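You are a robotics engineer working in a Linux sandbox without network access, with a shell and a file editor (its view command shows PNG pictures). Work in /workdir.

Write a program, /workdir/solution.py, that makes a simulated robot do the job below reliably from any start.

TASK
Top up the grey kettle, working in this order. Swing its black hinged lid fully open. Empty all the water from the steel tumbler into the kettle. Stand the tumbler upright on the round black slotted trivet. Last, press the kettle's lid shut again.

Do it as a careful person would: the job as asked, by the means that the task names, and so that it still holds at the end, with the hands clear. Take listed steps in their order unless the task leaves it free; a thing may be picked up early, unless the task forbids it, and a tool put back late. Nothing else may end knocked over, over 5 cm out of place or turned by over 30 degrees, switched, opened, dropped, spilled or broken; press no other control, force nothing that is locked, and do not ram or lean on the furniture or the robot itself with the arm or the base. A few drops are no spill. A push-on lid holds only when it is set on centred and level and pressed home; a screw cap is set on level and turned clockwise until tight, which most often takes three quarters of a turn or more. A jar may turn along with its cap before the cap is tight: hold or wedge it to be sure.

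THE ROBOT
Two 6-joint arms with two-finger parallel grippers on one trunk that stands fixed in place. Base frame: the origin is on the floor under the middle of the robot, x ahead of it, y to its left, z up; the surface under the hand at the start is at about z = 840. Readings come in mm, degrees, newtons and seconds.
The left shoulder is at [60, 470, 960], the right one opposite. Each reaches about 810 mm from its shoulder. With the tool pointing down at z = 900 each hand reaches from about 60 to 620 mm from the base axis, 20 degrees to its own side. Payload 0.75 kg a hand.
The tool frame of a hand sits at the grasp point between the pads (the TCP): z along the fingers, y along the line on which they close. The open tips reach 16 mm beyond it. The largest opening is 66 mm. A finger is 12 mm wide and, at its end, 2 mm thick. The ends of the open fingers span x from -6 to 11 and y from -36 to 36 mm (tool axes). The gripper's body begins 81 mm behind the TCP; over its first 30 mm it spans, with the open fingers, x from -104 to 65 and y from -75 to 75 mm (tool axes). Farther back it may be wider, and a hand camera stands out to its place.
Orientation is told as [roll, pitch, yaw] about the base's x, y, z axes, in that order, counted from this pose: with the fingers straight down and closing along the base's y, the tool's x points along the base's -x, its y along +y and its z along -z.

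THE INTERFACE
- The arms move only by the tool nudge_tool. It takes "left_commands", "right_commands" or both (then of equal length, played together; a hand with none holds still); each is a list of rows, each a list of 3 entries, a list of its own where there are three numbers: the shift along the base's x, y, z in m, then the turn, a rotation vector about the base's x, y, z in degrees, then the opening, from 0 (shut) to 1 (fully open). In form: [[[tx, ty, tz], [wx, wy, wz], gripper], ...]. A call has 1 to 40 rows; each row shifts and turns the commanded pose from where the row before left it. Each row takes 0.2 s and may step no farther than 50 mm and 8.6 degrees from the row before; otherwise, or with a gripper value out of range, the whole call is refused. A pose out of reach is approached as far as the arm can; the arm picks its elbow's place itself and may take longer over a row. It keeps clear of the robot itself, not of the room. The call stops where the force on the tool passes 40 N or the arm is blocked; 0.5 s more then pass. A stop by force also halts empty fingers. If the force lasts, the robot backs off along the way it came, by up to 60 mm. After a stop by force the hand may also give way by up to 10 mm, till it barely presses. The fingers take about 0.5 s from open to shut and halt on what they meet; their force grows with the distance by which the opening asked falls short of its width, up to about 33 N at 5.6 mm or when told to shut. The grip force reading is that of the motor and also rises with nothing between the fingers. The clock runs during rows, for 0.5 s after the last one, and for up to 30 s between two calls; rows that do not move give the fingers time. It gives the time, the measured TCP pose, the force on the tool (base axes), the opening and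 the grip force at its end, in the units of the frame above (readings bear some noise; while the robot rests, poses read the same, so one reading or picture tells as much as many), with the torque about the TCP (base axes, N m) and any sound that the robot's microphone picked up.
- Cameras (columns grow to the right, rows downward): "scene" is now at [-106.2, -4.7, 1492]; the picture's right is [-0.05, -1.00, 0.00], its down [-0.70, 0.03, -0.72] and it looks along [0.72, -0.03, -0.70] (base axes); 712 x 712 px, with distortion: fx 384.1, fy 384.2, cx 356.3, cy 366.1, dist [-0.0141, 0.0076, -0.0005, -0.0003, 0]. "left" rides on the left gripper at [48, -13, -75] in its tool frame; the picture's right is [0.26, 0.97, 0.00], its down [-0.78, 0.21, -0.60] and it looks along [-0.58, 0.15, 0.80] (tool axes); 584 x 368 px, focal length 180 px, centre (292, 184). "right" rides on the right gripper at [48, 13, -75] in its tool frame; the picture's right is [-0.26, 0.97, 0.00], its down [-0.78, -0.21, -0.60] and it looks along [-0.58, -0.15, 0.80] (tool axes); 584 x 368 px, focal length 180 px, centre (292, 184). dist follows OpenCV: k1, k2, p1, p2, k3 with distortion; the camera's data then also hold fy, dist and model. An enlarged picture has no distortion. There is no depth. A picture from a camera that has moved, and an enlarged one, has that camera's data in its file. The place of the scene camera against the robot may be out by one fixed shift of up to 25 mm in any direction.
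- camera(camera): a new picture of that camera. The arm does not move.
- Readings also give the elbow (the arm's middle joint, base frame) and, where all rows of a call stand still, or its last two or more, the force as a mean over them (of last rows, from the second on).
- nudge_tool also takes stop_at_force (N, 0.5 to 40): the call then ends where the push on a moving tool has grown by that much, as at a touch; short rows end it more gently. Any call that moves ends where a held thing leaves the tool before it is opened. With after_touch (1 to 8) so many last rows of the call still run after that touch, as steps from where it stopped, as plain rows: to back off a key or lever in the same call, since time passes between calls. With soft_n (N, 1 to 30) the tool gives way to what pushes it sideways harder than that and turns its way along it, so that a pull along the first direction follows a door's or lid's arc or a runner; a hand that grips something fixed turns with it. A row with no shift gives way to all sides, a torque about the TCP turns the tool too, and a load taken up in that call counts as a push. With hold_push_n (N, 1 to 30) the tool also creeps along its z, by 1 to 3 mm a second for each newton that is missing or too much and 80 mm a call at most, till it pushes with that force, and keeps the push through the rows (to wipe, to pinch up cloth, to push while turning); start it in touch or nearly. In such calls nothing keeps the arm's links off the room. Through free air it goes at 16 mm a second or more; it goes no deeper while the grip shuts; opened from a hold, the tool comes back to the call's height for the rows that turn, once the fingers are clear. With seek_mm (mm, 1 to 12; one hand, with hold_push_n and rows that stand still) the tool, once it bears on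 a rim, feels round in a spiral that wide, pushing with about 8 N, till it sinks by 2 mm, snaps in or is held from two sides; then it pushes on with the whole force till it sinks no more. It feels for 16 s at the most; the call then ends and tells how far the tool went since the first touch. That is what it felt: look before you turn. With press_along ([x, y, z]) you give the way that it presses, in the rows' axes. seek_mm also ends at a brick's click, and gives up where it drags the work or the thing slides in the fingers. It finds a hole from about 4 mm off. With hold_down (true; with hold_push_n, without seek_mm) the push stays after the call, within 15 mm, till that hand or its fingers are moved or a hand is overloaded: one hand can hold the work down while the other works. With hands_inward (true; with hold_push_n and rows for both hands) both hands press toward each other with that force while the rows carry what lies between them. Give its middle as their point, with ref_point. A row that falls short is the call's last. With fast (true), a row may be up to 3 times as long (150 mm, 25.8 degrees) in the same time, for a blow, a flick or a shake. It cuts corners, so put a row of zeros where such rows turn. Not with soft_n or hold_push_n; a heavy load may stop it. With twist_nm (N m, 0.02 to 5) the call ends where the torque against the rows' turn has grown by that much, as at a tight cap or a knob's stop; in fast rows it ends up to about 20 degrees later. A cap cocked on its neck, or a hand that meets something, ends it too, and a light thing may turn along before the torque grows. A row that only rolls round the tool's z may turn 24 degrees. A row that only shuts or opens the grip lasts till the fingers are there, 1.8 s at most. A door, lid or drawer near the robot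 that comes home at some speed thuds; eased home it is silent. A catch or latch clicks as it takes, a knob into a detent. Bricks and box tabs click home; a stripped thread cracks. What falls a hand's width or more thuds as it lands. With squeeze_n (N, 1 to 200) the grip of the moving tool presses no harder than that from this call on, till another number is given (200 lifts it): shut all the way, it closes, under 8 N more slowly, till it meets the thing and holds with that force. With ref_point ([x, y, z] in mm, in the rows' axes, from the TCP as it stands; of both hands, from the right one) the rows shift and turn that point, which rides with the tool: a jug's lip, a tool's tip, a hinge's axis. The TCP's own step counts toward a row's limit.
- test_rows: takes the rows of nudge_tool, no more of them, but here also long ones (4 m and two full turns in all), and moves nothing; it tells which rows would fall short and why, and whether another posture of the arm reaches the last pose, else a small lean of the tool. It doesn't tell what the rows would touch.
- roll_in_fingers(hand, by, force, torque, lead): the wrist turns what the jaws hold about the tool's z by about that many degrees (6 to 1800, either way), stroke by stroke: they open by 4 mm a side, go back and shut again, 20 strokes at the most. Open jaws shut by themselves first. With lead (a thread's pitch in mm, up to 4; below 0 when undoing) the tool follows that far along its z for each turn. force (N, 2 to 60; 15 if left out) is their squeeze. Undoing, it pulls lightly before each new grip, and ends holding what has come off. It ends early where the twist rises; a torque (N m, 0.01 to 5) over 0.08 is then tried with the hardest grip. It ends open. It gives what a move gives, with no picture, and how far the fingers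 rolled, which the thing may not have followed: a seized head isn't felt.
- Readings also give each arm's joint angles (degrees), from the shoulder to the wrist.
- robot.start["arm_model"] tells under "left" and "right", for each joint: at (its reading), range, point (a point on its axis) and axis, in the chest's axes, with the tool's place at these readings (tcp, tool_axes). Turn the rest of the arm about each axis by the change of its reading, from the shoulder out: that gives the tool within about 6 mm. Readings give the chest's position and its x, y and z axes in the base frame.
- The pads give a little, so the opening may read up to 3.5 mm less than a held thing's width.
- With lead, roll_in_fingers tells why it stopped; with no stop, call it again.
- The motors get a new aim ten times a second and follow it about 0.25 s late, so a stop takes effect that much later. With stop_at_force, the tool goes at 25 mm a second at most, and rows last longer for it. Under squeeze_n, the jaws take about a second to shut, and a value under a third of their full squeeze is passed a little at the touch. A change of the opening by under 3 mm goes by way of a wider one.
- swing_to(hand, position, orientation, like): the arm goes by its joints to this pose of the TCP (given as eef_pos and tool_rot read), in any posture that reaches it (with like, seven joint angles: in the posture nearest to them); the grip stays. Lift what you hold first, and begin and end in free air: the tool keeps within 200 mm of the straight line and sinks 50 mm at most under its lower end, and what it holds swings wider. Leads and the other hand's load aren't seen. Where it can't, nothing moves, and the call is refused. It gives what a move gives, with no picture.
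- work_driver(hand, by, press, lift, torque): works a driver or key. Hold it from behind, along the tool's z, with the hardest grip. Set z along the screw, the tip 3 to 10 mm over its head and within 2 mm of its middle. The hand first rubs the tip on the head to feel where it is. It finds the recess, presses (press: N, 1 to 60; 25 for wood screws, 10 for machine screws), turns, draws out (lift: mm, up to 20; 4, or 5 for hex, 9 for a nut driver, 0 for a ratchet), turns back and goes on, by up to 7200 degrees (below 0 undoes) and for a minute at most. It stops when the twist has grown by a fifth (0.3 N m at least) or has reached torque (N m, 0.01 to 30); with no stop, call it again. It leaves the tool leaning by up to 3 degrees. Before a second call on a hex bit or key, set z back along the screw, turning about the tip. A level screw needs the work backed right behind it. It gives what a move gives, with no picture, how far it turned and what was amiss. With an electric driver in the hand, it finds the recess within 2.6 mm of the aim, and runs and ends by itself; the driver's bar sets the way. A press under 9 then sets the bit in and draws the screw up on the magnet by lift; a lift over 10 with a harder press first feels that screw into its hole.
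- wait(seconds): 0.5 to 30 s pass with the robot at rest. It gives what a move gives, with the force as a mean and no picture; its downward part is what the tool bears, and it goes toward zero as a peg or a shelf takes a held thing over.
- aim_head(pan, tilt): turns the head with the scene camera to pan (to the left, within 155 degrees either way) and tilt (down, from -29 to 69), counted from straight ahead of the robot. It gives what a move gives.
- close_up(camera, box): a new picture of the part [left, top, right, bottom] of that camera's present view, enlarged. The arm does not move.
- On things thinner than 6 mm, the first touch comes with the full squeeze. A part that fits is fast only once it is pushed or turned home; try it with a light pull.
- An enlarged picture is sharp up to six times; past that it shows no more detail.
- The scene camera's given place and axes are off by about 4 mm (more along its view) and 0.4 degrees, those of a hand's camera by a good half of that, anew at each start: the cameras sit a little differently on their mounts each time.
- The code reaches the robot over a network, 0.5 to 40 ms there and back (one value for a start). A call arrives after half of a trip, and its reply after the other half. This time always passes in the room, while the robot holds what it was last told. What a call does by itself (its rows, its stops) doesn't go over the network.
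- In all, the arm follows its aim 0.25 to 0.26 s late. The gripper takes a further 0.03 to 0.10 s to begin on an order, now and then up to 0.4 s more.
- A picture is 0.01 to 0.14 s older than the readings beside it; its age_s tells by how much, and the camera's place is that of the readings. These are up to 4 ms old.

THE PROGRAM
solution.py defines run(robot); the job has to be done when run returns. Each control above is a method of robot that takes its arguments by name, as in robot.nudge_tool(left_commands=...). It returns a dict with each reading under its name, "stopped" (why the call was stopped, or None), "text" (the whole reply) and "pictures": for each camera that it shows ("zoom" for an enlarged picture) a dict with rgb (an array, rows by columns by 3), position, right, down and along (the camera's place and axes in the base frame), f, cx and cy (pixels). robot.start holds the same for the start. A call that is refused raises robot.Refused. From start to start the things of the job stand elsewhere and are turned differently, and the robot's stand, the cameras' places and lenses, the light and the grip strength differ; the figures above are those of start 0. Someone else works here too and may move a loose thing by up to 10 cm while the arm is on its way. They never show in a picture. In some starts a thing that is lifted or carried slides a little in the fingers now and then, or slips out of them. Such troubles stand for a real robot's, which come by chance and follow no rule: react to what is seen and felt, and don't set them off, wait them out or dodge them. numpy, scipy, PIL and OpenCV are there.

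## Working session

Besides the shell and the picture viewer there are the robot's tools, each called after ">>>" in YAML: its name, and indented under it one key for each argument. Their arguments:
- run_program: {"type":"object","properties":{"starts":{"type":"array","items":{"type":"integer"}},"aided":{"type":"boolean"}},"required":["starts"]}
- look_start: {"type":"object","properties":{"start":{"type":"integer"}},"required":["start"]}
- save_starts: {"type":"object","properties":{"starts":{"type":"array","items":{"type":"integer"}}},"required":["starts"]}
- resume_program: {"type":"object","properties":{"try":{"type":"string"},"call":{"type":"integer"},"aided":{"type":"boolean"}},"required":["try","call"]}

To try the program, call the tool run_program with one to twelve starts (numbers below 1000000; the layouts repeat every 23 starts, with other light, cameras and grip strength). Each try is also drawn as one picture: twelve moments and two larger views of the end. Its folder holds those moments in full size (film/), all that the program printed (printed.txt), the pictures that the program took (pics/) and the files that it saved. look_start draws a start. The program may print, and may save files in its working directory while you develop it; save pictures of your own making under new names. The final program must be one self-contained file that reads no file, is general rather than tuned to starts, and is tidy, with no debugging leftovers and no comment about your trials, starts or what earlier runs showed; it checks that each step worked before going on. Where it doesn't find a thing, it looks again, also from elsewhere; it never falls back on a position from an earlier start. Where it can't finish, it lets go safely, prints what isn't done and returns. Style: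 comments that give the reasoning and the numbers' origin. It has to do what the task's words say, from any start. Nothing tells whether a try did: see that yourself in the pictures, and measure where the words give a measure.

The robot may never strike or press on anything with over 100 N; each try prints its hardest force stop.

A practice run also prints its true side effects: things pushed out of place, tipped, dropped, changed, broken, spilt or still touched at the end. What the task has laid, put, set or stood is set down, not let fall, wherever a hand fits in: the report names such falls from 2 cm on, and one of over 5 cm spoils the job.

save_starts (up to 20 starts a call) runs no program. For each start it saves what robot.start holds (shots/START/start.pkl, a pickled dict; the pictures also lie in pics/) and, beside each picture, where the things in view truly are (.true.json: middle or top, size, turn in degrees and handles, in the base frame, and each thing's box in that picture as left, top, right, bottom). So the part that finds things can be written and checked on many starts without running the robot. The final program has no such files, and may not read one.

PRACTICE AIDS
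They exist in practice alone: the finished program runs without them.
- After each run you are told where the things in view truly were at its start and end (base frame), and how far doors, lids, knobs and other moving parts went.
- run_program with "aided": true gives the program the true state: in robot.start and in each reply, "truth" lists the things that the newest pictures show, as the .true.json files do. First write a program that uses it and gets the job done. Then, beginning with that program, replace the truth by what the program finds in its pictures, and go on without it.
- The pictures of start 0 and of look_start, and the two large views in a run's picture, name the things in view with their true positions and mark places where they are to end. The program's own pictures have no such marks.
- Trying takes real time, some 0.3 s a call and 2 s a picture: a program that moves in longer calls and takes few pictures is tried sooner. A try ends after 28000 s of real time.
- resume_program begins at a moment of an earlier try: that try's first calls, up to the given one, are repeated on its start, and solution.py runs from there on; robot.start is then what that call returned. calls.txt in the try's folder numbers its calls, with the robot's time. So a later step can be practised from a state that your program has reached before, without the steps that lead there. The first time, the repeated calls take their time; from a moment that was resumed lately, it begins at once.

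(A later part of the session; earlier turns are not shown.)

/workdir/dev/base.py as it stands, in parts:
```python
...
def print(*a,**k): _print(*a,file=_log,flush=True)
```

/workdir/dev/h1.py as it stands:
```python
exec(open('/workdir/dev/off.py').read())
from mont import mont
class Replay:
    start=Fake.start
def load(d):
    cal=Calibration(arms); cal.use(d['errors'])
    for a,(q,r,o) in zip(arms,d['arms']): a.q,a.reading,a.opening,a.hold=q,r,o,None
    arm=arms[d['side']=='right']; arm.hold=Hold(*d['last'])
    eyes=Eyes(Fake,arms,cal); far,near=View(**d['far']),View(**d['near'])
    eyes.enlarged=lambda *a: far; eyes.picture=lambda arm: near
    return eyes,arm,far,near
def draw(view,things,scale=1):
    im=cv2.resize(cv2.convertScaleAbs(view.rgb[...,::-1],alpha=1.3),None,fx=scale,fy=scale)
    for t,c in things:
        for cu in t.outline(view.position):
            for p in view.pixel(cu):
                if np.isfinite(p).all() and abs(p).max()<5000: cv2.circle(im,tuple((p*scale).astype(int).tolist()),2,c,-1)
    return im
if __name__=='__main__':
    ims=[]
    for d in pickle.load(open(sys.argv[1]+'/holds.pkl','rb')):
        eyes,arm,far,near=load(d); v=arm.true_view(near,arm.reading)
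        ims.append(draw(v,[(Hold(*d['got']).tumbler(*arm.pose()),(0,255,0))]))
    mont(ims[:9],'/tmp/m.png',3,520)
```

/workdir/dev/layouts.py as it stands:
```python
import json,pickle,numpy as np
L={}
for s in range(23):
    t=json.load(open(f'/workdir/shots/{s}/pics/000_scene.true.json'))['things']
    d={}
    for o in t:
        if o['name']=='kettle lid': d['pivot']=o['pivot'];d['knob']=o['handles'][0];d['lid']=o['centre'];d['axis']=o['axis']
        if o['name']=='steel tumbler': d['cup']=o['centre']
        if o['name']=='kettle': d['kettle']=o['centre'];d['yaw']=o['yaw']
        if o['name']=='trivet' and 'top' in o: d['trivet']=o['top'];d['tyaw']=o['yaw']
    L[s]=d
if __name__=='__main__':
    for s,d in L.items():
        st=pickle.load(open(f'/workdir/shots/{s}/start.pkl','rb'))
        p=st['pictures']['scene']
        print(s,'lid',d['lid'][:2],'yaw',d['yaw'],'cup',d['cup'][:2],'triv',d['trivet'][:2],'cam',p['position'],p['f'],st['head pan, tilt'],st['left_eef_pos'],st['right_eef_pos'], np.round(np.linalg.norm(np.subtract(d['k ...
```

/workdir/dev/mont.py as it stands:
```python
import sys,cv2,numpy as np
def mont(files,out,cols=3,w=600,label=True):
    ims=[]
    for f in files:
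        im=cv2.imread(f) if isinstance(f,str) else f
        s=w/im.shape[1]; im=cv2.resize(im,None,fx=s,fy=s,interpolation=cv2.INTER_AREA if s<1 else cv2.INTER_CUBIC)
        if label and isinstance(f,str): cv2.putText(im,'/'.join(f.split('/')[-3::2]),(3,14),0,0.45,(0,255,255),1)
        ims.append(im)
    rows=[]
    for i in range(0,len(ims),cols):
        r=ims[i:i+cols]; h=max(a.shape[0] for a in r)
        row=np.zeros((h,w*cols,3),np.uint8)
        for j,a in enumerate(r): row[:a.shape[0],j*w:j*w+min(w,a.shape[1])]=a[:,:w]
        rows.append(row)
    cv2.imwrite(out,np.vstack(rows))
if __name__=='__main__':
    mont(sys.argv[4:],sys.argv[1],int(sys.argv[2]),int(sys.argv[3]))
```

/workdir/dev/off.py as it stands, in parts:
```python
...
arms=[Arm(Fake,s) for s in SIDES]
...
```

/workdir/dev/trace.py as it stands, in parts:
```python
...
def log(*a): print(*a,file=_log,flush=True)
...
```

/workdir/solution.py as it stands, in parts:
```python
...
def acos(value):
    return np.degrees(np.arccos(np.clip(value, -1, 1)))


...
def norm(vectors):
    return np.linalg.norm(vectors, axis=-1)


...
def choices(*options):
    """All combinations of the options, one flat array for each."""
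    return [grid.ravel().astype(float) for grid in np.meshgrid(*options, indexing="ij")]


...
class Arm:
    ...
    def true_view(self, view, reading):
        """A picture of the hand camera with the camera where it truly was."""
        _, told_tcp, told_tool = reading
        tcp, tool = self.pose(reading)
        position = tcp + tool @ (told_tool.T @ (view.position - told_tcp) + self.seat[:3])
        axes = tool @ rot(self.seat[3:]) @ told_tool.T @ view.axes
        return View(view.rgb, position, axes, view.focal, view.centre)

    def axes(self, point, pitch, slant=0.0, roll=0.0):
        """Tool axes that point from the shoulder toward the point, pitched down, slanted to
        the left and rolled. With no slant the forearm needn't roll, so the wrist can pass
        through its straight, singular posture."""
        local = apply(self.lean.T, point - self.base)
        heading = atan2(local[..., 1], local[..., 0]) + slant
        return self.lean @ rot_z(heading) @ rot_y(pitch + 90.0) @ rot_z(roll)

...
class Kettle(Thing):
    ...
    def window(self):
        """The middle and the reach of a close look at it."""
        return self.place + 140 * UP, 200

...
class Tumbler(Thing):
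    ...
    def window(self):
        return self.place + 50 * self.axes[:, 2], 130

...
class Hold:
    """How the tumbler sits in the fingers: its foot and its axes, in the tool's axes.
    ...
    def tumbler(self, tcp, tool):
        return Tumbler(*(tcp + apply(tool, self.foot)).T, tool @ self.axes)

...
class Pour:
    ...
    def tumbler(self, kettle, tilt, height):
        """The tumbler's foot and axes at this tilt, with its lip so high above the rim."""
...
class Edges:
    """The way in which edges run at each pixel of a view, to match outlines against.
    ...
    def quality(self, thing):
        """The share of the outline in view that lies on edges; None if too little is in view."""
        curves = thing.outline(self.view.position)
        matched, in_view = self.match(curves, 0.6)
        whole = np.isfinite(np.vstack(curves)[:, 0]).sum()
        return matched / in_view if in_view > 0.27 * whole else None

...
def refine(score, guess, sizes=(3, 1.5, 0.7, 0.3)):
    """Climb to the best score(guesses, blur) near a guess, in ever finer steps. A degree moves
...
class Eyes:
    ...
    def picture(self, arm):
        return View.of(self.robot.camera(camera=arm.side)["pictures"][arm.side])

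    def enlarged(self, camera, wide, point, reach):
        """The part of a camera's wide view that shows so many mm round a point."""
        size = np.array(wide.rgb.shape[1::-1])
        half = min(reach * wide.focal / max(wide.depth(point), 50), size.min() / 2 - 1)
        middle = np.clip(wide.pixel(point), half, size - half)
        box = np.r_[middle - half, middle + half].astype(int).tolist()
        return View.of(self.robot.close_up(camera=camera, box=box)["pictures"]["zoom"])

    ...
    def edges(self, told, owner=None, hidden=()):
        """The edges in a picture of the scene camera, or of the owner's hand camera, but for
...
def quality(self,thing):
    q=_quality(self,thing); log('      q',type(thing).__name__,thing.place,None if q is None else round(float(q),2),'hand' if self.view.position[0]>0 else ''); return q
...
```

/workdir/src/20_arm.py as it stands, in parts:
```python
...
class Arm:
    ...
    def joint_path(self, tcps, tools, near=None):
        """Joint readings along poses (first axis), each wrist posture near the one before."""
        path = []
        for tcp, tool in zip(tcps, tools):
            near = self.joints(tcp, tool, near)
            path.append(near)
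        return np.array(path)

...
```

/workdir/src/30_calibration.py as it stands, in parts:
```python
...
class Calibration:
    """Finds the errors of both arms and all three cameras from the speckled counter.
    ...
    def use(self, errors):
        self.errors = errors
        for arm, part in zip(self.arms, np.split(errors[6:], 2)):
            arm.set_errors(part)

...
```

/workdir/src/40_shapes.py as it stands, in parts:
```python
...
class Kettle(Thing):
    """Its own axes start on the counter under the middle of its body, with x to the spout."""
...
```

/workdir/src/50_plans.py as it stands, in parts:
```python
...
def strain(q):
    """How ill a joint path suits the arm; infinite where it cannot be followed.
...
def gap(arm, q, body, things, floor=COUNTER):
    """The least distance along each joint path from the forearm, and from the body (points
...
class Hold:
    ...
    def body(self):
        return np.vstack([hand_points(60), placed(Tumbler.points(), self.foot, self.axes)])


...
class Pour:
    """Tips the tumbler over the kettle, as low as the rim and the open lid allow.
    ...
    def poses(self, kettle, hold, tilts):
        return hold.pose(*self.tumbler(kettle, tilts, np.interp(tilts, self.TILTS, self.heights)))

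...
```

```bash
cd /workdir && cp dev/final_v1.py solution.py && cat > dev/h2.py <<'EOF'
exec(open('/workdir/dev/h1.py').read().split("if __name__")[0])
def joint(self,arm,W=1.0,use=(0,1),doubts=(0.3,0.05)):
    pose,last=arm.pose(),arm.hold.numbers
    views=[self.edges(self.enlarged("scene", self.scene, *arm.hold.tumbler(*pose).window())), Edges(arm.true_view(self.picture(arm),arm.reading),[])]
    def score(guesses,blur,doubt=0.3):
        change=norm((guesses.T-last)*[1,1,1,3]); t=Hold(*guesses).tumbler(*pose)
        return sum([1,W][i]*views[i].score(t,blur) for i in use)-doubt*change
    slides=[np.arange(-far,far+1,3) for far in (18,33,24,0)]
    guesses=last[:,None]+choices(*slides)
    fits=[refine(score,guesses[:,score(guesses,2.5,doubt).argmax()],(1.5,0.7,0.3)) for doubt in doubts]
    hold=Hold(*max(fits,key=lambda f:score(f,0.6))); t=hold.tumbler(*pose)
    return hold,[v.quality(t) for v in views]
def err(h,arm,d):
    c=h.tumbler(*arm.pose()); return c.axes.T@(c.place+c.axes@[0,0,48.5]-d['T']['centre']), acos(c.axes[2,2])-d['T']['tilt']
if __name__=='__main__':
  for f in sorted(glob.glob('runs/03[56]_*/holds.pkl')):
    print(f)
    for d in pickle.load(open(f,'rb')):
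        eyes,arm,far,near=load(d); t=time.process_time()
        h,q=joint(eyes,arm); t=time.process_time()-t; n,_=joint(eyes,arm,use=(1,))
        print(' ',d['n'],'real',d['real'][:3],'old',d['got'][:3],'near',n.numbers[:3],'both',h.numbers,'q',*[None if x is None else round(float(x),2) for x in q],'e',*[np.round(x,1) for x in err(h,arm,d)])
EOF
python3 dev/h2.py
```

```text
runs/035_start62/holds.pkl
  153 real [ 4.8 38.  39.9] old [ 7. 36. 28.] near [ 6.3 38.2 39.1] both [ 6.3 38.5 39.4  1.2] q None 0.56 e [ 2.9 -0.6  0.4] 1.0
  156 real [ 4.8 38.  39.9] old [ 7.1 37.5 39.4] near [ 7.  38.2 39.7] both [ 7.  38.3 39.3  0.7] q 0.44 0.54 e [ 3.5 -2.   0.2] -0.3
  161 real [ 4.8 38.  39.9] old [ 7.4 37.2 39.4] near [ 7.  38.3 40. ] both [ 7.  38.3 39.4  0.5] q 0.46 0.54 e [ 3.4 -1.8 -0.3] -0.1
  164 real [ 4.8 38.  39.9] old [ 8.2 37.2 40.1] near [ 5.5 38.7 40.7] both [ 5.6 38.7 40.5  1.3] q 0.46 0.57 e [6.4 0.4 1. ] 0.8
  169 real [ 4.8 38.  39.9] old [ 9.3 36.8 40.2] near [ 9.4 37.5 39.9] both [ 8.9 37.5 39.9  0.8] q 0.51 0.48 e [ 3.2 -1.6  0.7] -0.7
  173 real [ 4.8 38.  39.9] old [ 9.3 36.8 40.2] near [ 9.  38.3 40.7] both [ 9.3 38.  39.8  0.4] q None 0.51 e [ 3.5 -1.9 -0.5] -0.5
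  181 real [ 4.8 38.  39.9] old [ 9.3 36.8 40.2] near [ 9.3 38.3 40.5] both [ 9.  37.2 39.8 -0.3] q 0.38 0.37 e [ 3.4 -0.8 -0.5] 0.1
  188 real [ 4.8 38.  39.9] old [11.1 38.2 38.7] near [11.5 37.9 39.1] both [11.5 38.  38.8 -0.3] q 0.47 0.46 e [ 1.7 -4.1  0.4] -0.1
runs/036_start29/holds.pkl
  143 real [ 5.9 41.9 41.7] old [ 7.  43.2 42.5] near [ 6.6 41.6 40.7] both [ 7.  42.7 42.2  0.4] q 0.56 0.5 e [ 1.8  2.3 -0. ] 0.4
  146 real [ 5.9 41.9 41.7] old [ 7.8 36.6 46.5] near [ 0.3 42.5 44.4] both [ 7.8 36.  46.6  0.3] q 0.56 0.49 e [1.  2.4 0.9] 0.4
  150 real [ 5.9 41.9 41.7] old [ 7.8 35.9 46.6] near [ 0.6 42.7 42.9] both [ 8.1 35.9 46.2  0.1] q 0.42 0.48 e [0.8 1.4 1.9] 0.6
  157 real [ 5.9 41.9 41.7] old [ 7.4 36.5 46.5] near [ 8.5 35.2 45.2] both [ 7.5 35.9 46.4 -0.3] q 0.53 0.4 e [ 0.3 -1.3  2.1] -0.3
  161 real [ 5.9 41.9 41.7] old [ 7.7 37.6 47. ] near [ 9.1 34.  46. ] both [ 7.7 36.5 47.4  0.7] q 0.57 0.5 e [ 1.9  2.3 -0.5] 1.1
  193 real [ 2.8 35.6 29.5] old [ 3.2 33.8 29.2] near [-0.6 36.7 15.6] both [ 2.8 35.2 29.6  1.2] q 0.58 0.44 e [ 1.  -1.2  1.1] 0.4
  198 real [ 2.8 35.6 29.5] old [ 2.1 35.  29.9] near [-8.9 41.6 25.2] both [ 2.1 36.4 29.5  0.4] q 0.45 0.56 e [ 2.5 -0.1 -0. ] 0.7
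runs/036_start40/holds.pkl
  146 real [ 8.3 37.2 40.8] old [ 7. 36. 28.] near [ 5.2 37.9 31. ] both [ 5.7 30.7 -5.7  1.5] q 0.35 0.24 e [10.5 -0.3 17.6] 45.5
  149 real [ 8.3 37.2 40.8] old [ 8.7 34.9 41.3] near [ 5.7 38.8 34.2] both [ 8.5 36.4 40.8  1.8] q 0.48 0.4 e [ 1.8 -1.6 -0.3] -0.2
  153 real [ 8.3 37.2 40.8] old [ 8.7 34.9 41.3] near [ 7.9 37.6 41.1] both [ 7.9 37.5 41.   0.8] q None 0.43 e [ 2.5 -0.9 -0.1] 0.3
  160 real [ 8.3 37.2 40.8] old [ 8.7 34.9 41.3] near [ 6.1 39.  42.9] both [ 7.1 37.9 42.5 -0.4] q None 0.37 e [ 2.5 -0.6  0. ] -0.3
  166 real [ 8.3 37.2 40.8] old [ 8.4 35.2 41.6] near [ 7.8 36.9 40.9] both [ 7.6 36.8 41.   1.6] q 0.47 0.42 e [ 3.8 -1.  -0.2] -0.6
runs/036_start56/holds.pkl
  147 real [ 0.6 39.9 35.7] old [ 7. 36. 28.] near [ 0.3 38.3 36.6] both [ 0.5 38.2 36.  -0.7] q 0.43 0.55 e [0.  1.3 1.1] 0.5
  150 real [ 0.6 39.9 35.7] old [ 0.7 37.5 36.5] near [ 0.6 38.6 35.2] both [ 0.3 38.6 36.1 -0.7] q 0.62 0.59 e [0.  0.5 0.6] 0.3
  154 real [ 0.6 39.9 35.7] old [ 0.7 37.9 36.5] near [ 0.3 38.6 36.5] both [ 0.3 38.3 36.2 -0.4] q 0.52 0.51 e [-0.3  0.9  1.6] -0.3
  161 real [ 0.6 39.9 35.7] old [ 0.7 37.9 36.5] near [ 0.3 38.7 35.9] both [ 0.3 38.7 36.2  0. ] q 0.37 0.46 e [ 0.2 -0.1  2. ] -0.8
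  168 real [ 0.6 39.9 35.7] old [ 0.7 36.8 36.8] near [ 0.3 39.  36.5] both [ 0.3 39.  36.5 -1.1] q 0.52 0.59 e [-0.   1.5  0.3] -0.7
  201 real [ 4.2 36.2 39.5] old [ 4.8 39.  39.9] near [-2.3 42.8 35.8] both [ 5.2 37.5 40.1 -0.8] q 0.55 0.43 e [ 0.8 -0.5  0.5] 0.7
  205 real [ 4.2 36.2 39.5] old [ 4.5 39.  39.9] near [ 5.2 37.5 40.3] both [ 4.8 38.2 41.   0. ] q 0.44 0.5 e [ 2.   0.1 -0.9] 0.1
runs/036_start61/holds.pkl
  147 real [ 3.4 44.6 34.8] old [ 7.  64.2 28. ] near [11.  67.3 17.5] both [10.7 66.7 17.4  0.3] q None 0.59 e [-2.7  0.  -0.8] 0.7
  150 real [ 3.4 44.6 34.8] old [10.5 66.2 19. ] near [ 8.8 63.7 20.6] both [10.4 66.1 17.2  0.8] q 0.47 0.61 e [-1.8  1.6  0. ] 0.2
  155 real [ 3.4 44.6 34.8] old [10.2 66.5 18.7] near [11.1 67.1 16.8] both [10.8 66.5 17.2  0.8] q 0.44 0.62 e [-1.7  0.9 -0.3] 1.1
  158 real [ 3.4 44.6 34.8] old [10.1 66.9 17.7] near [10.5 66.3 18. ] both [10.6 66.5 17.6  0.1] q 0.45 0.6 e [-2.2  0.2  0.2] -0.3
  163 real [ 3.4 44.6 34.8] old [10.8 66.9 18.1] near [11.1 67.7 17.1] both [10.8 67.2 17.7  0.8] q 0.63 0.61 e [-1.3  2.  -0.5] 0.0
  167 real [ 3.4 44.6 34.8] old [10.8 66.9 18.1] near [11.1 67.8 17.2] both [10.8 67.2 17.5  0.5] q None 0.57 e [-1.7  1.4  1.3] -0.5
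  175 real [ 3.4 44.6 34.8] old [11.2 66.9 17. ] near [11.2 67.2 17.6] both [11.1 67.2 17.4 -0.2] q 0.52 0.51 e [-1.5 -0.2  2.4] 0.1
  180 real [ 3.4 44.6 34.8] old [12.7 66.1 13.3] near [13.3 65.8 13.8] both [13.2 65.6 13.6  1. ] q 0.47 0.62 e [-0.2  2.8  2. ] -0.3
runs/036_start69/holds.pkl
  147 real [ 9.9 39.5 31.1] old [11.2 37.5 31.3] near [ 2.1 44.7 27.6] both [10.7 39.3 31.1  1.1] q 0.57 0.48 e [ 1.7 -2.6  0.9] 0.4
  150 real [ 9.9 39.5 31.1] old [10.5 38.2 32. ] near [-0.1 45.4 35.1] both [10.1 39.  30.9  1.8] q 0.62 0.61 e [ 2.4 -1.4  0.8] -0.6
  154 real [ 9.9 39.5 31.1] old [10.8 39.2 31. ] near [ 9.9 40.1 31.7] both [10.  39.7 31.4  1.1] q 0.63 0.55 e [ 2.7 -1.4  0.4] 0.4
  161 real [ 9.9 39.5 31.1] old [11.2 39.5 31. ] near [ 9.9 39.6 31.3] both [10.1 39.9 31.  -0.1] q 0.54 0.51 e [ 2.3 -0.6 -1.1] -0.2
  168 real [ 9.9 39.5 31.1] old [11.7 38.3 31.3] near [10.3 39.8 31.1] both [10.1 39.5 31.4  1.5] q 0.52 0.61 e [ 2.8 -1.   0.5] 0.1
runs/036_start78/holds.pkl
  168 real [10.  41.5 40.5] old [10.2 40.5 40.1] near [10.7 41.2 39.4] both [10.4 41.2 39.3 -0.8] q 0.58 0.44 e [-5.5 -2.9 -2.5] 0.6
  171 real [10.  41.5 40.5] old [10.2 40.5 40.1] near [10.2 41.3 39.4] both [10.5 40.9 38.9 -1.1] q None 0.52 e [-9.2  4.7 -1.5] 0.5
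  175 real [10.  41.5 40.5] old [10.2 40.5 40.1] near [10.2 40.5 39.4] both [10.2 40.5 39.3 -0.7] q None 0.54 e [-8.1  6.4  2.6] 0.0
  184 real [10.  41.5 40.5] old [10.2 40.5 40.1] near [ 9.9 41.2 39.9] both [ 9.4 42.  41.2  0. ] q 0.27 0.43 e [-7.4  1.7  5.8] -0.3
  188 real [10.  41.5 40.5] old [ 8.8 40.5 40.8] near [10.6 41.7 39.3] both [10.6 41.3 38.2 -0.7] q 0.42 0.38 e [-6.4 -2.5 -2.6] 1.2
  219 real [ 8.2 37.5 36.4] old [ 7.8 36.9 36.5] near [ 2.8 39.4 28.1] both [ 8.2 36.4 36.2  0. ] q 0.5 0.51 e [0.5 8.3 0.8] 0.5
  222 real [ 8.2 37.5 36.4] old [ 8.3 36.  37.2] near [ 8.5 36.9 36.3] both [ 8.1 36.9 37.   1.2] q 0.46 0.56 e [-1.8  7.7  0.1] 0.3
runs/036_start87/holds.pkl
  176 real [11.  45.7 41.7] old [ 7.  55.1 28. ] near [ 5.5 48.3 24.3] both [11.6 44.9 40.3 -1.1] q 0.45 0.38 e [2.3 3.2 1.9] 0.6
  180 real [11.  45.7 41.7] old [10.1 45.3 39.3] near [ 3.7 49.5 29.3] both [ 2.8 45.8 23.3 -1.2] q 0.18 0.29 e [15.7  2.3  4.3] -8.2
  185 real [11.  45.7 41.7] old [10.1 45.3 39.3] near [ 3.8 49.5 29.4] both [10.9 44.6 40.  -1.3] q 0.46 0.4 e [ 7.6  2.3 -0.1] -0.9
  188 real [11.  45.7 41.7] old [10.1 45.3 39.3] near [ 4.5 51.3 37. ] both [ 3.4 50.1 30.7 -2.4] q None 0.31 e [18.  -0.2  0.9] 6.7
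  193 real [11.  45.7 41.7] old [10.1 45.3 39.3] near [ 4.6 51.3 37.2] both [ 4.6 51.3 36.9 -3.1] q None 0.3 e [17.2  0.9 -3.1] 0.6
  196 real [11.  45.7 41.7] old [10.1 45.3 39.3] near [ 4.6 51.3 37.2] both [ 4.6 51.2 36.8 -2.8] q None 0.31 e [16.6  0.2 -3. ] 0.4
  201 real [11.  45.7 41.7] old [10.1 45.3 39.3] near [ 4.6 51.3 36.8] both [ 4.6 51.3 36.8 -2.8] q None 0.3 e [17.1  0.3 -3.2] 0.2
  204 real [11.  45.7 41.7] old [10.1 45.3 39.3] near [ 4.9 51.7 37.2] both [ 4.9 51.6 37.  -2.9] q None 0.3 e [16.8  0.7 -3.7] 0.1
  209 real [11.  45.7 41.7] old [10.1 45.3 39.3] near [ 4.9 51.6 37.1] both [ 4.9 51.6 37.1 -2.8] q None 0.3 e [16.4  0.7 -3.8] 0.1
  212 real [11.  45.7 41.7] old [10.1 45.3 39.3] near [ 4.6 52.  37.5] both [ 4.6 51.9 37.1 -2.8] q None 0.3 e [16.8  1.  -4. ] 0.1
  217 real [11.  45.7 41.7] old [10.1 45.3 39.3] near [ 4.9 51.6 37.1] both [ 4.9 51.6 37.1 -2.8] q None 0.3 e [16.4  0.1 -3.4] 0.0
  220 real [11.  45.7 41.7] old [10.1 45.3 39.3] near [ 4.6 51.6 37.1] both [ 3.4 50.1 30.2 -2.1] q None 0.3 e [17.9  0.   0.6] 7.0
  226 real [11.  45.7 41.7] old [10.4 46.1 39.8] near [11.6 44.1 38.5] both [11.2 44.9 39.4 -1.3] q 0.5 0.53 e [2.9 2.7 1.3] -0.6
```

```bash
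cd /workdir && cat > dev/h3.py <<'EOF'
exec(open('/workdir/dev/h2.py').read().split("if __name__")[0])
def joint(self,arm,K=4,blur=2.0,D=0.2,far_too=True):
    pose,last=arm.pose(),arm.hold.numbers
    views=[self.edges(self.enlarged("scene", self.scene, *arm.hold.tumbler(*pose).window())), Edges(arm.true_view(self.picture(arm),arm.reading),[])]
    def score(guesses,blur,views=views,doubt=D):
        change=norm((guesses.T-last)*[1,1,1,3]); t=Hold(*guesses).tumbler(*pose)
        return sum(v.score(t,blur) for v in views)-doubt*change
    slides=[np.arange(-far,far+1,3) for far in (18,33,24,0)]
    guesses=last[:,None]+choices(*slides)
    starts=[last]
    for vs in ([views[:1],views] if far_too else [views]):
        s=score(guesses,blur,vs)
        for _ in range(K):
            g=guesses[:,s.argmax()]; starts.append(g); s[norm(guesses.T-g)<7]=-np.inf
    fits=[refine(score,g,(1.5,0.7,0.3)) for g in starts]
    hold=Hold(*max(fits,key=lambda f:score(f,0.6))); t=hold.tumbler(*pose)
    return hold,[v.quality(t) for v in views]
DATA=[(f.split('/')[1],d) for f in sorted(glob.glob('runs/03[56]_*/holds.pkl')) for d in pickle.load(open(f,'rb'))]
if __name__=='__main__':
  for kw in (dict(K=2,blur=1.5,far_too=False),dict(K=4,blur=1.5,far_too=False),dict(K=3,blur=1.5),dict(K=3,blur=2.5)):
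    print(kw); Q=[]; t=time.process_time()
    for f,d in DATA:
        eyes,arm,far,near=load(d); h,q=joint(eyes,arm,**kw); e,a=err(h,arm,d); Q.append(q[1])
        if norm(e)>(12 if '78' in f else 8.5) or abs(a)>2.5 or q[1]<.36: print(' ',f,d['n'],'real',d['real'][:3],'last',d['last'][:3],'both',h.numbers,'q',*[None if x is None else round(float(x),2) for x in q],'e',e,round(a,1))
    print('  near quality',np.percentile(Q,[0,5,50]).round(2).tolist(),'cpu',(time.process_time()-t)/len(DATA))
EOF
python3 dev/h3.py
```

```text
Traceback (most recent call last):
  File "/workdir/dev/h3.py", line 1, in <module>
    exec(open('/workdir/dev/h2.py').read().split("if __name__")[0])
    ~~~~^^^^^^^^^^^^^^^^^^^^^^^^^^^^^^^^^^^^^^^^^^^^^^^^^^^^^^^^^^^
  File "<string>", line 1
    exec(open('/workdir/dev/h1.py').read().split("
                                                 ^
SyntaxError: unterminated string literal (detected at line 1)
```

```bash
cd /workdir && sed -i "1s/.*/exec(open('\/workdir\/dev\/h2.py').read().rsplit('if __name__',1)[0])/" dev/h3.py && python3 dev/h3.py
```

```text
{'K': 2, 'blur': 1.5, 'far_too': False}
  036_start87 188 real [11.  45.7 41.7] last [10.1 45.3 39.3] both [10.8 45.  39.8 -1.3] q None 0.46 e [10.8 -1.3  2.6] -1.6
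  036_start87 193 real [11.  45.7 41.7] last [10.1 45.3 39.3] both [11.1 45.  39.5 -1.3] q None 0.47 e [10.6 -0.9  2.2] -1.9
  036_start87 196 real [11.  45.7 41.7] last [10.1 45.3 39.3] both [11.1 44.7 39.2 -0.9] q None 0.48 e [10.1 -1.7  2.6] -1.9
  036_start87 201 real [11.  45.7 41.7] last [10.1 45.3 39.3] both [11.5 44.2 38.7 -1. ] q None 0.5 e [10.2 -1.5  3.1] -1.7
  036_start87 204 real [11.  45.7 41.7] last [10.1 45.3 39.3] both [11.9 44.3 38.6 -1.3] q None 0.5 e [ 9.8 -0.9  3. ] -1.4
  036_start87 209 real [11.  45.7 41.7] last [10.1 45.3 39.3] both [11.6 44.3 38.6 -1.3] q None 0.5 e [ 9.7 -0.8  3. ] -1.3
  036_start87 212 real [11.  45.7 41.7] last [10.1 45.3 39.3] both [11.6 44.3 38.6 -1.3] q None 0.5 e [ 9.7 -0.5  3.1] -1.3
  036_start87 217 real [11.  45.7 41.7] last [10.1 45.3 39.3] both [11.6 44.3 38.6 -1.3] q None 0.5 e [ 9.7 -1.4  3.3] -1.4
  036_start87 220 real [11.  45.7 41.7] last [10.1 45.3 39.3] both [11.5 44.2 38.7 -1.3] q None 0.5 e [ 9.9 -0.8  3.3] -1.4
  near quality [0.37, 0.4, 0.5] cpu 0.23509419473333332
{'K': 4, 'blur': 1.5, 'far_too': False}
  036_start87 188 real [11.  45.7 41.7] last [10.1 45.3 39.3] both [10.8 45.  39.8 -1.3] q None 0.46 e [10.8 -1.3  2.6] -1.6
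  036_start87 193 real [11.  45.7 41.7] last [10.1 45.3 39.3] both [11.1 45.  39.5 -1.3] q None 0.47 e [10.6 -0.9  2.2] -1.9
  036_start87 196 real [11.  45.7 41.7] last [10.1 45.3 39.3] both [11.1 44.7 39.2 -0.9] q None 0.48 e [10.1 -1.7  2.6] -1.9
  036_start87 201 real [11.  45.7 41.7] last [10.1 45.3 39.3] both [11.5 44.2 38.7 -1. ] q None 0.5 e [10.2 -1.5  3.1] -1.7
  036_start87 204 real [11.  45.7 41.7] last [10.1 45.3 39.3] both [11.9 44.3 38.6 -1.3] q None 0.5 e [ 9.8 -0.9  3. ] -1.4
  036_start87 209 real [11.  45.7 41.7] last [10.1 45.3 39.3] both [11.6 44.3 38.6 -1.3] q None 0.5 e [ 9.7 -0.8  3. ] -1.3
  036_start87 212 real [11.  45.7 41.7] last [10.1 45.3 39.3] both [11.6 44.3 38.6 -1.3] q None 0.5 e [ 9.7 -0.5  3.1] -1.3
  036_start87 217 real [11.  45.7 41.7] last [10.1 45.3 39.3] both [11.6 44.3 38.6 -1.3] q None 0.5 e [ 9.7 -1.4  3.3] -1.4
  036_start87 220 real [11.  45.7 41.7] last [10.1 45.3 39.3] both [11.5 44.2 38.7 -1.3] q None 0.5 e [ 9.9 -0.8  3.3] -1.4
  near quality [0.37, 0.4, 0.5] cpu 0.2837411688666666
{'K': 3, 'blur': 1.5}
  036_start87 188 real [11.  45.7 41.7] last [10.1 45.3 39.3] both [10.8 45.  39.8 -1.3] q None 0.46 e [10.8 -1.3  2.6] -1.6
  036_start87 193 real [11.  45.7 41.7] last [10.1 45.3 39.3] both [11.1 45.  39.5 -1.3] q None 0.47 e [10.6 -0.9  2.2] -1.9
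  036_start87 196 real [11.  45.7 41.7] last [10.1 45.3 39.3] both [11.6 43.8 38.2 -1.3] q None 0.5 e [ 9.6 -1.3  3.9] -1.0
  036_start87 201 real [11.  45.7 41.7] last [10.1 45.3 39.3] both [11.5 44.2 38.7 -1. ] q None 0.5 e [10.2 -1.5  3.1] -1.7
  036_start87 204 real [11.  45.7 41.7] last [10.1 45.3 39.3] both [11.9 44.3 38.6 -1.3] q None 0.5 e [ 9.8 -0.9  3. ] -1.4
  036_start87 209 real [11.  45.7 41.7] last [10.1 45.3 39.3] both [11.6 44.3 38.6 -1.3] q None 0.5 e [ 9.7 -0.8  3. ] -1.3
  036_start87 212 real [11.  45.7 41.7] last [10.1 45.3 39.3] both [11.6 44.3 38.6 -1.3] q None 0.5 e [ 9.7 -0.5  3.1] -1.3
  036_start87 217 real [11.  45.7 41.7] last [10.1 45.3 39.3] both [11.6 44.3 38.6 -1.3] q None 0.5 e [ 9.7 -1.4  3.3] -1.4
  036_start87 220 real [11.  45.7 41.7] last [10.1 45.3 39.3] both [11.5 44.2 38.7 -1.3] q None 0.5 e [ 9.9 -0.8  3.3] -1.4
  near quality [0.37, 0.4, 0.5] cpu 0.36143266059999996
{'K': 3, 'blur': 2.5}
  036_start87 188 real [11.  45.7 41.7] last [10.1 45.3 39.3] both [10.8 45.  39.8 -1.3] q None 0.46 e [10.8 -1.3  2.6] -1.6
  036_start87 193 real [11.  45.7 41.7] last [10.1 45.3 39.3] both [11.1 45.  39.5 -1.3] q None 0.47 e [10.6 -0.9  2.2] -1.9
  036_start87 196 real [11.  45.7 41.7] last [10.1 45.3 39.3] both [11.6 43.8 38.2 -1.3] q None 0.5 e [ 9.6 -1.3  3.9] -1.0
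  036_start87 201 real [11.  45.7 41.7] last [10.1 45.3 39.3] both [11.5 44.2 38.7 -1. ] q None 0.5 e [10.2 -1.5  3.1] -1.7
  036_start87 204 real [11.  45.7 41.7] last [10.1 45.3 39.3] both [11.9 44.3 38.6 -1.3] q None 0.5 e [ 9.8 -0.9  3. ] -1.4
  036_start87 209 real [11.  45.7 41.7] last [10.1 45.3 39.3] both [11.6 44.3 38.6 -1.3] q None 0.5 e [ 9.7 -0.8  3. ] -1.3
  036_start87 212 real [11.  45.7 41.7] last [10.1 45.3 39.3] both [11.6 44.3 38.6 -1.3] q None 0.5 e [ 9.7 -0.5  3.1] -1.3
  036_start87 217 real [11.  45.7 41.7] last [10.1 45.3 39.3] both [11.6 44.3 38.6 -1.3] q None 0.5 e [ 9.7 -1.4  3.3] -1.4
  036_start87 220 real [11.  45.7 41.7] last [10.1 45.3 39.3] both [11.5 44.2 38.7 -1.3] q None 0.5 e [ 9.9 -0.8  3.3] -1.4
  near quality [0.37, 0.39, 0.5] cpu 0.37034990453333333
```

```bash
cd /workdir && cat > dev/s1.py <<'EOF'
exec(open('/workdir/dev/off.py').read())
import re
L_=open('runs/033_start69/log.txt').read(); err=np.array(eval(re.findall(r'errors (\[.*\])',L_)[-1])); Calibration(arms).use(err)
arm=arms[1]; M=[m for m in pickle.load(open('runs/033_start69/moves.pkl','rb')) if m['n']<=221]; arm.q=M[-1]['q']
k=Kettle(518.4,25.2,294.1,82.1)
p=Pour(arm,67.2,157.2,0.,np.array([13.,-14,0]),np.array([114.0, 109.5, 101.0, 85.9, 71.0, 66.0, 59.8, 52.5, 53.4, 53.4, 52.5, 50.8]))
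for h in ([8.9,34.9,28,.4],[9.5,34.7,27.3,.9]):
    arm.hold=Hold(*h); poses=p.poses(k,arm.hold,p.TILTS[p.TILTS>=45]); q=np.vstack([arm.q,arm.joint_path(*poses,near=arm.q)])[:,None]
    print(q[[0,1,-2,-1],0],strain(q),gap(arm,q[1:],arm.hold.body(),[k]))
EOF
python3 dev/s1.py; python3 -c "
import pickle; s=pickle.load(open('shots/0/start.pkl','rb')); m=s['arm_model']['right']; print([j['range'] for j in m['joints']] if 'joints' in m else m)" | cut -c1-400
```

```text
[[  38.6   31.7   62.6   24.8   17.7  -72. ]
 [  38.5   31.7   63.    27.6   17.1  -74.9]
 [  43.    28.9   75.    12.2  -17.9 -106.9]
 [  43.5   28.9   76.5    8.6  -23.4 -111.5]] [0.1] [19.4]
[[  38.6   31.7   62.6   24.8   17.7  -72. ]
 [  38.3   31.8   63.3   31.1   16.8  -78.3]
 [  42.7   29.    74.9    9.3  -17.5 -104.1]
 [  43.2   29.    76.4    6.4  -23.  -109.4]] [inf] [18.5]
{'at': [-0.01, -19.26, 0.0, 90.73, 0.08, 108.89, 0.08], 'range': [[-175.0, 175.0], [-104.0, 70.0], [0.0, 0.0], [2.0, 178.0], [-175.0, 175.0], [-105.0, 126.0], [-175.0, 175.0]], 'point': [[60.0, -470.0, -48.0], [60.0, -470.0, 0.0], [60.0, -470.0, 0.0], [17.3, -470.0, 302.9], [206.9, -470.0, 366.4], [301.7, -470.0, 398.2], [301.1, -469.9, 293.4]], 'axis': [[0.0, 0.0, 1.0], [0.0002, 1.0, 0.0], [0.0, 
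```

```bash
cd /workdir && md5sum solution.py dev/final_v1.py && cat src/[0-8]*.py | md5sum && wc -l src/*.py && ls dev runs | head -120
```

```text
bb9db2caf9e48ad2284704f274cef5b1  solution.py
bb9db2caf9e48ad2284704f274cef5b1  dev/final_v1.py
bb9db2caf9e48ad2284704f274cef5b1  -
   12 src/00_head.py
  150 src/10_geometry.py
  271 src/20_arm.py
  160 src/30_calibration.py
  251 src/40_shapes.py
  396 src/50_plans.py
  228 src/60_eyes.py
  473 src/80_job.py
 1941 total
dev:
R.pkl
a.png
a0.png
a1.png
base.py
bund.py
bund2.py
c1.py
c2.py
c3.py
c4.py
c5.py
c6.py
c7.py
c8.py
c9.py
collect.py
data.py
devkit.py
e1.py
e10.py
e2.py
e3.py
e4.py
e5.py
e6.py
e7.py
e8.py
e9.py
f1.py
f2.py
f3.py
f4.py
final_v1.py
g1.py
g2.py
g3.py
g4.py
g5.py
g6.py
g7.py
g8.py
geo.py
h1.py
h2.py
h3.py
h4.py
h5.py
i1.py
i3.py
i4.py
inject.py
last_full.py
layouts.py
lint.py
m0.png
m1.png
mk.sh
mont.py
o1.txt
o2.txt
o3.txt
off.py
p1.py
p2.py
p3.py
p4.py
p5.py
p6.py
p7.py
p8.py
p9.py
post.py
postures.npy
pours.py
reg.py
reg2.py
s1.py
show.sh
stub.py
sub.py
t1.py
t2.py
t3.py
t4.py
t5.py
t6.py
trace.py
v1.py

runs:
003_start0
003_start15
003_start19
004_start0
004_start15
004_start19
005_start0
006_start0
007_start0
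007_start3
008_start0
008_start5
009_start0
009_start1
010_start0
011_start0
012_start0
013_start11
014_start4
015_start4
016_start0
016_start8
017_start0
017_start1
017_start10
017_start11
017_start13
017_start14
```

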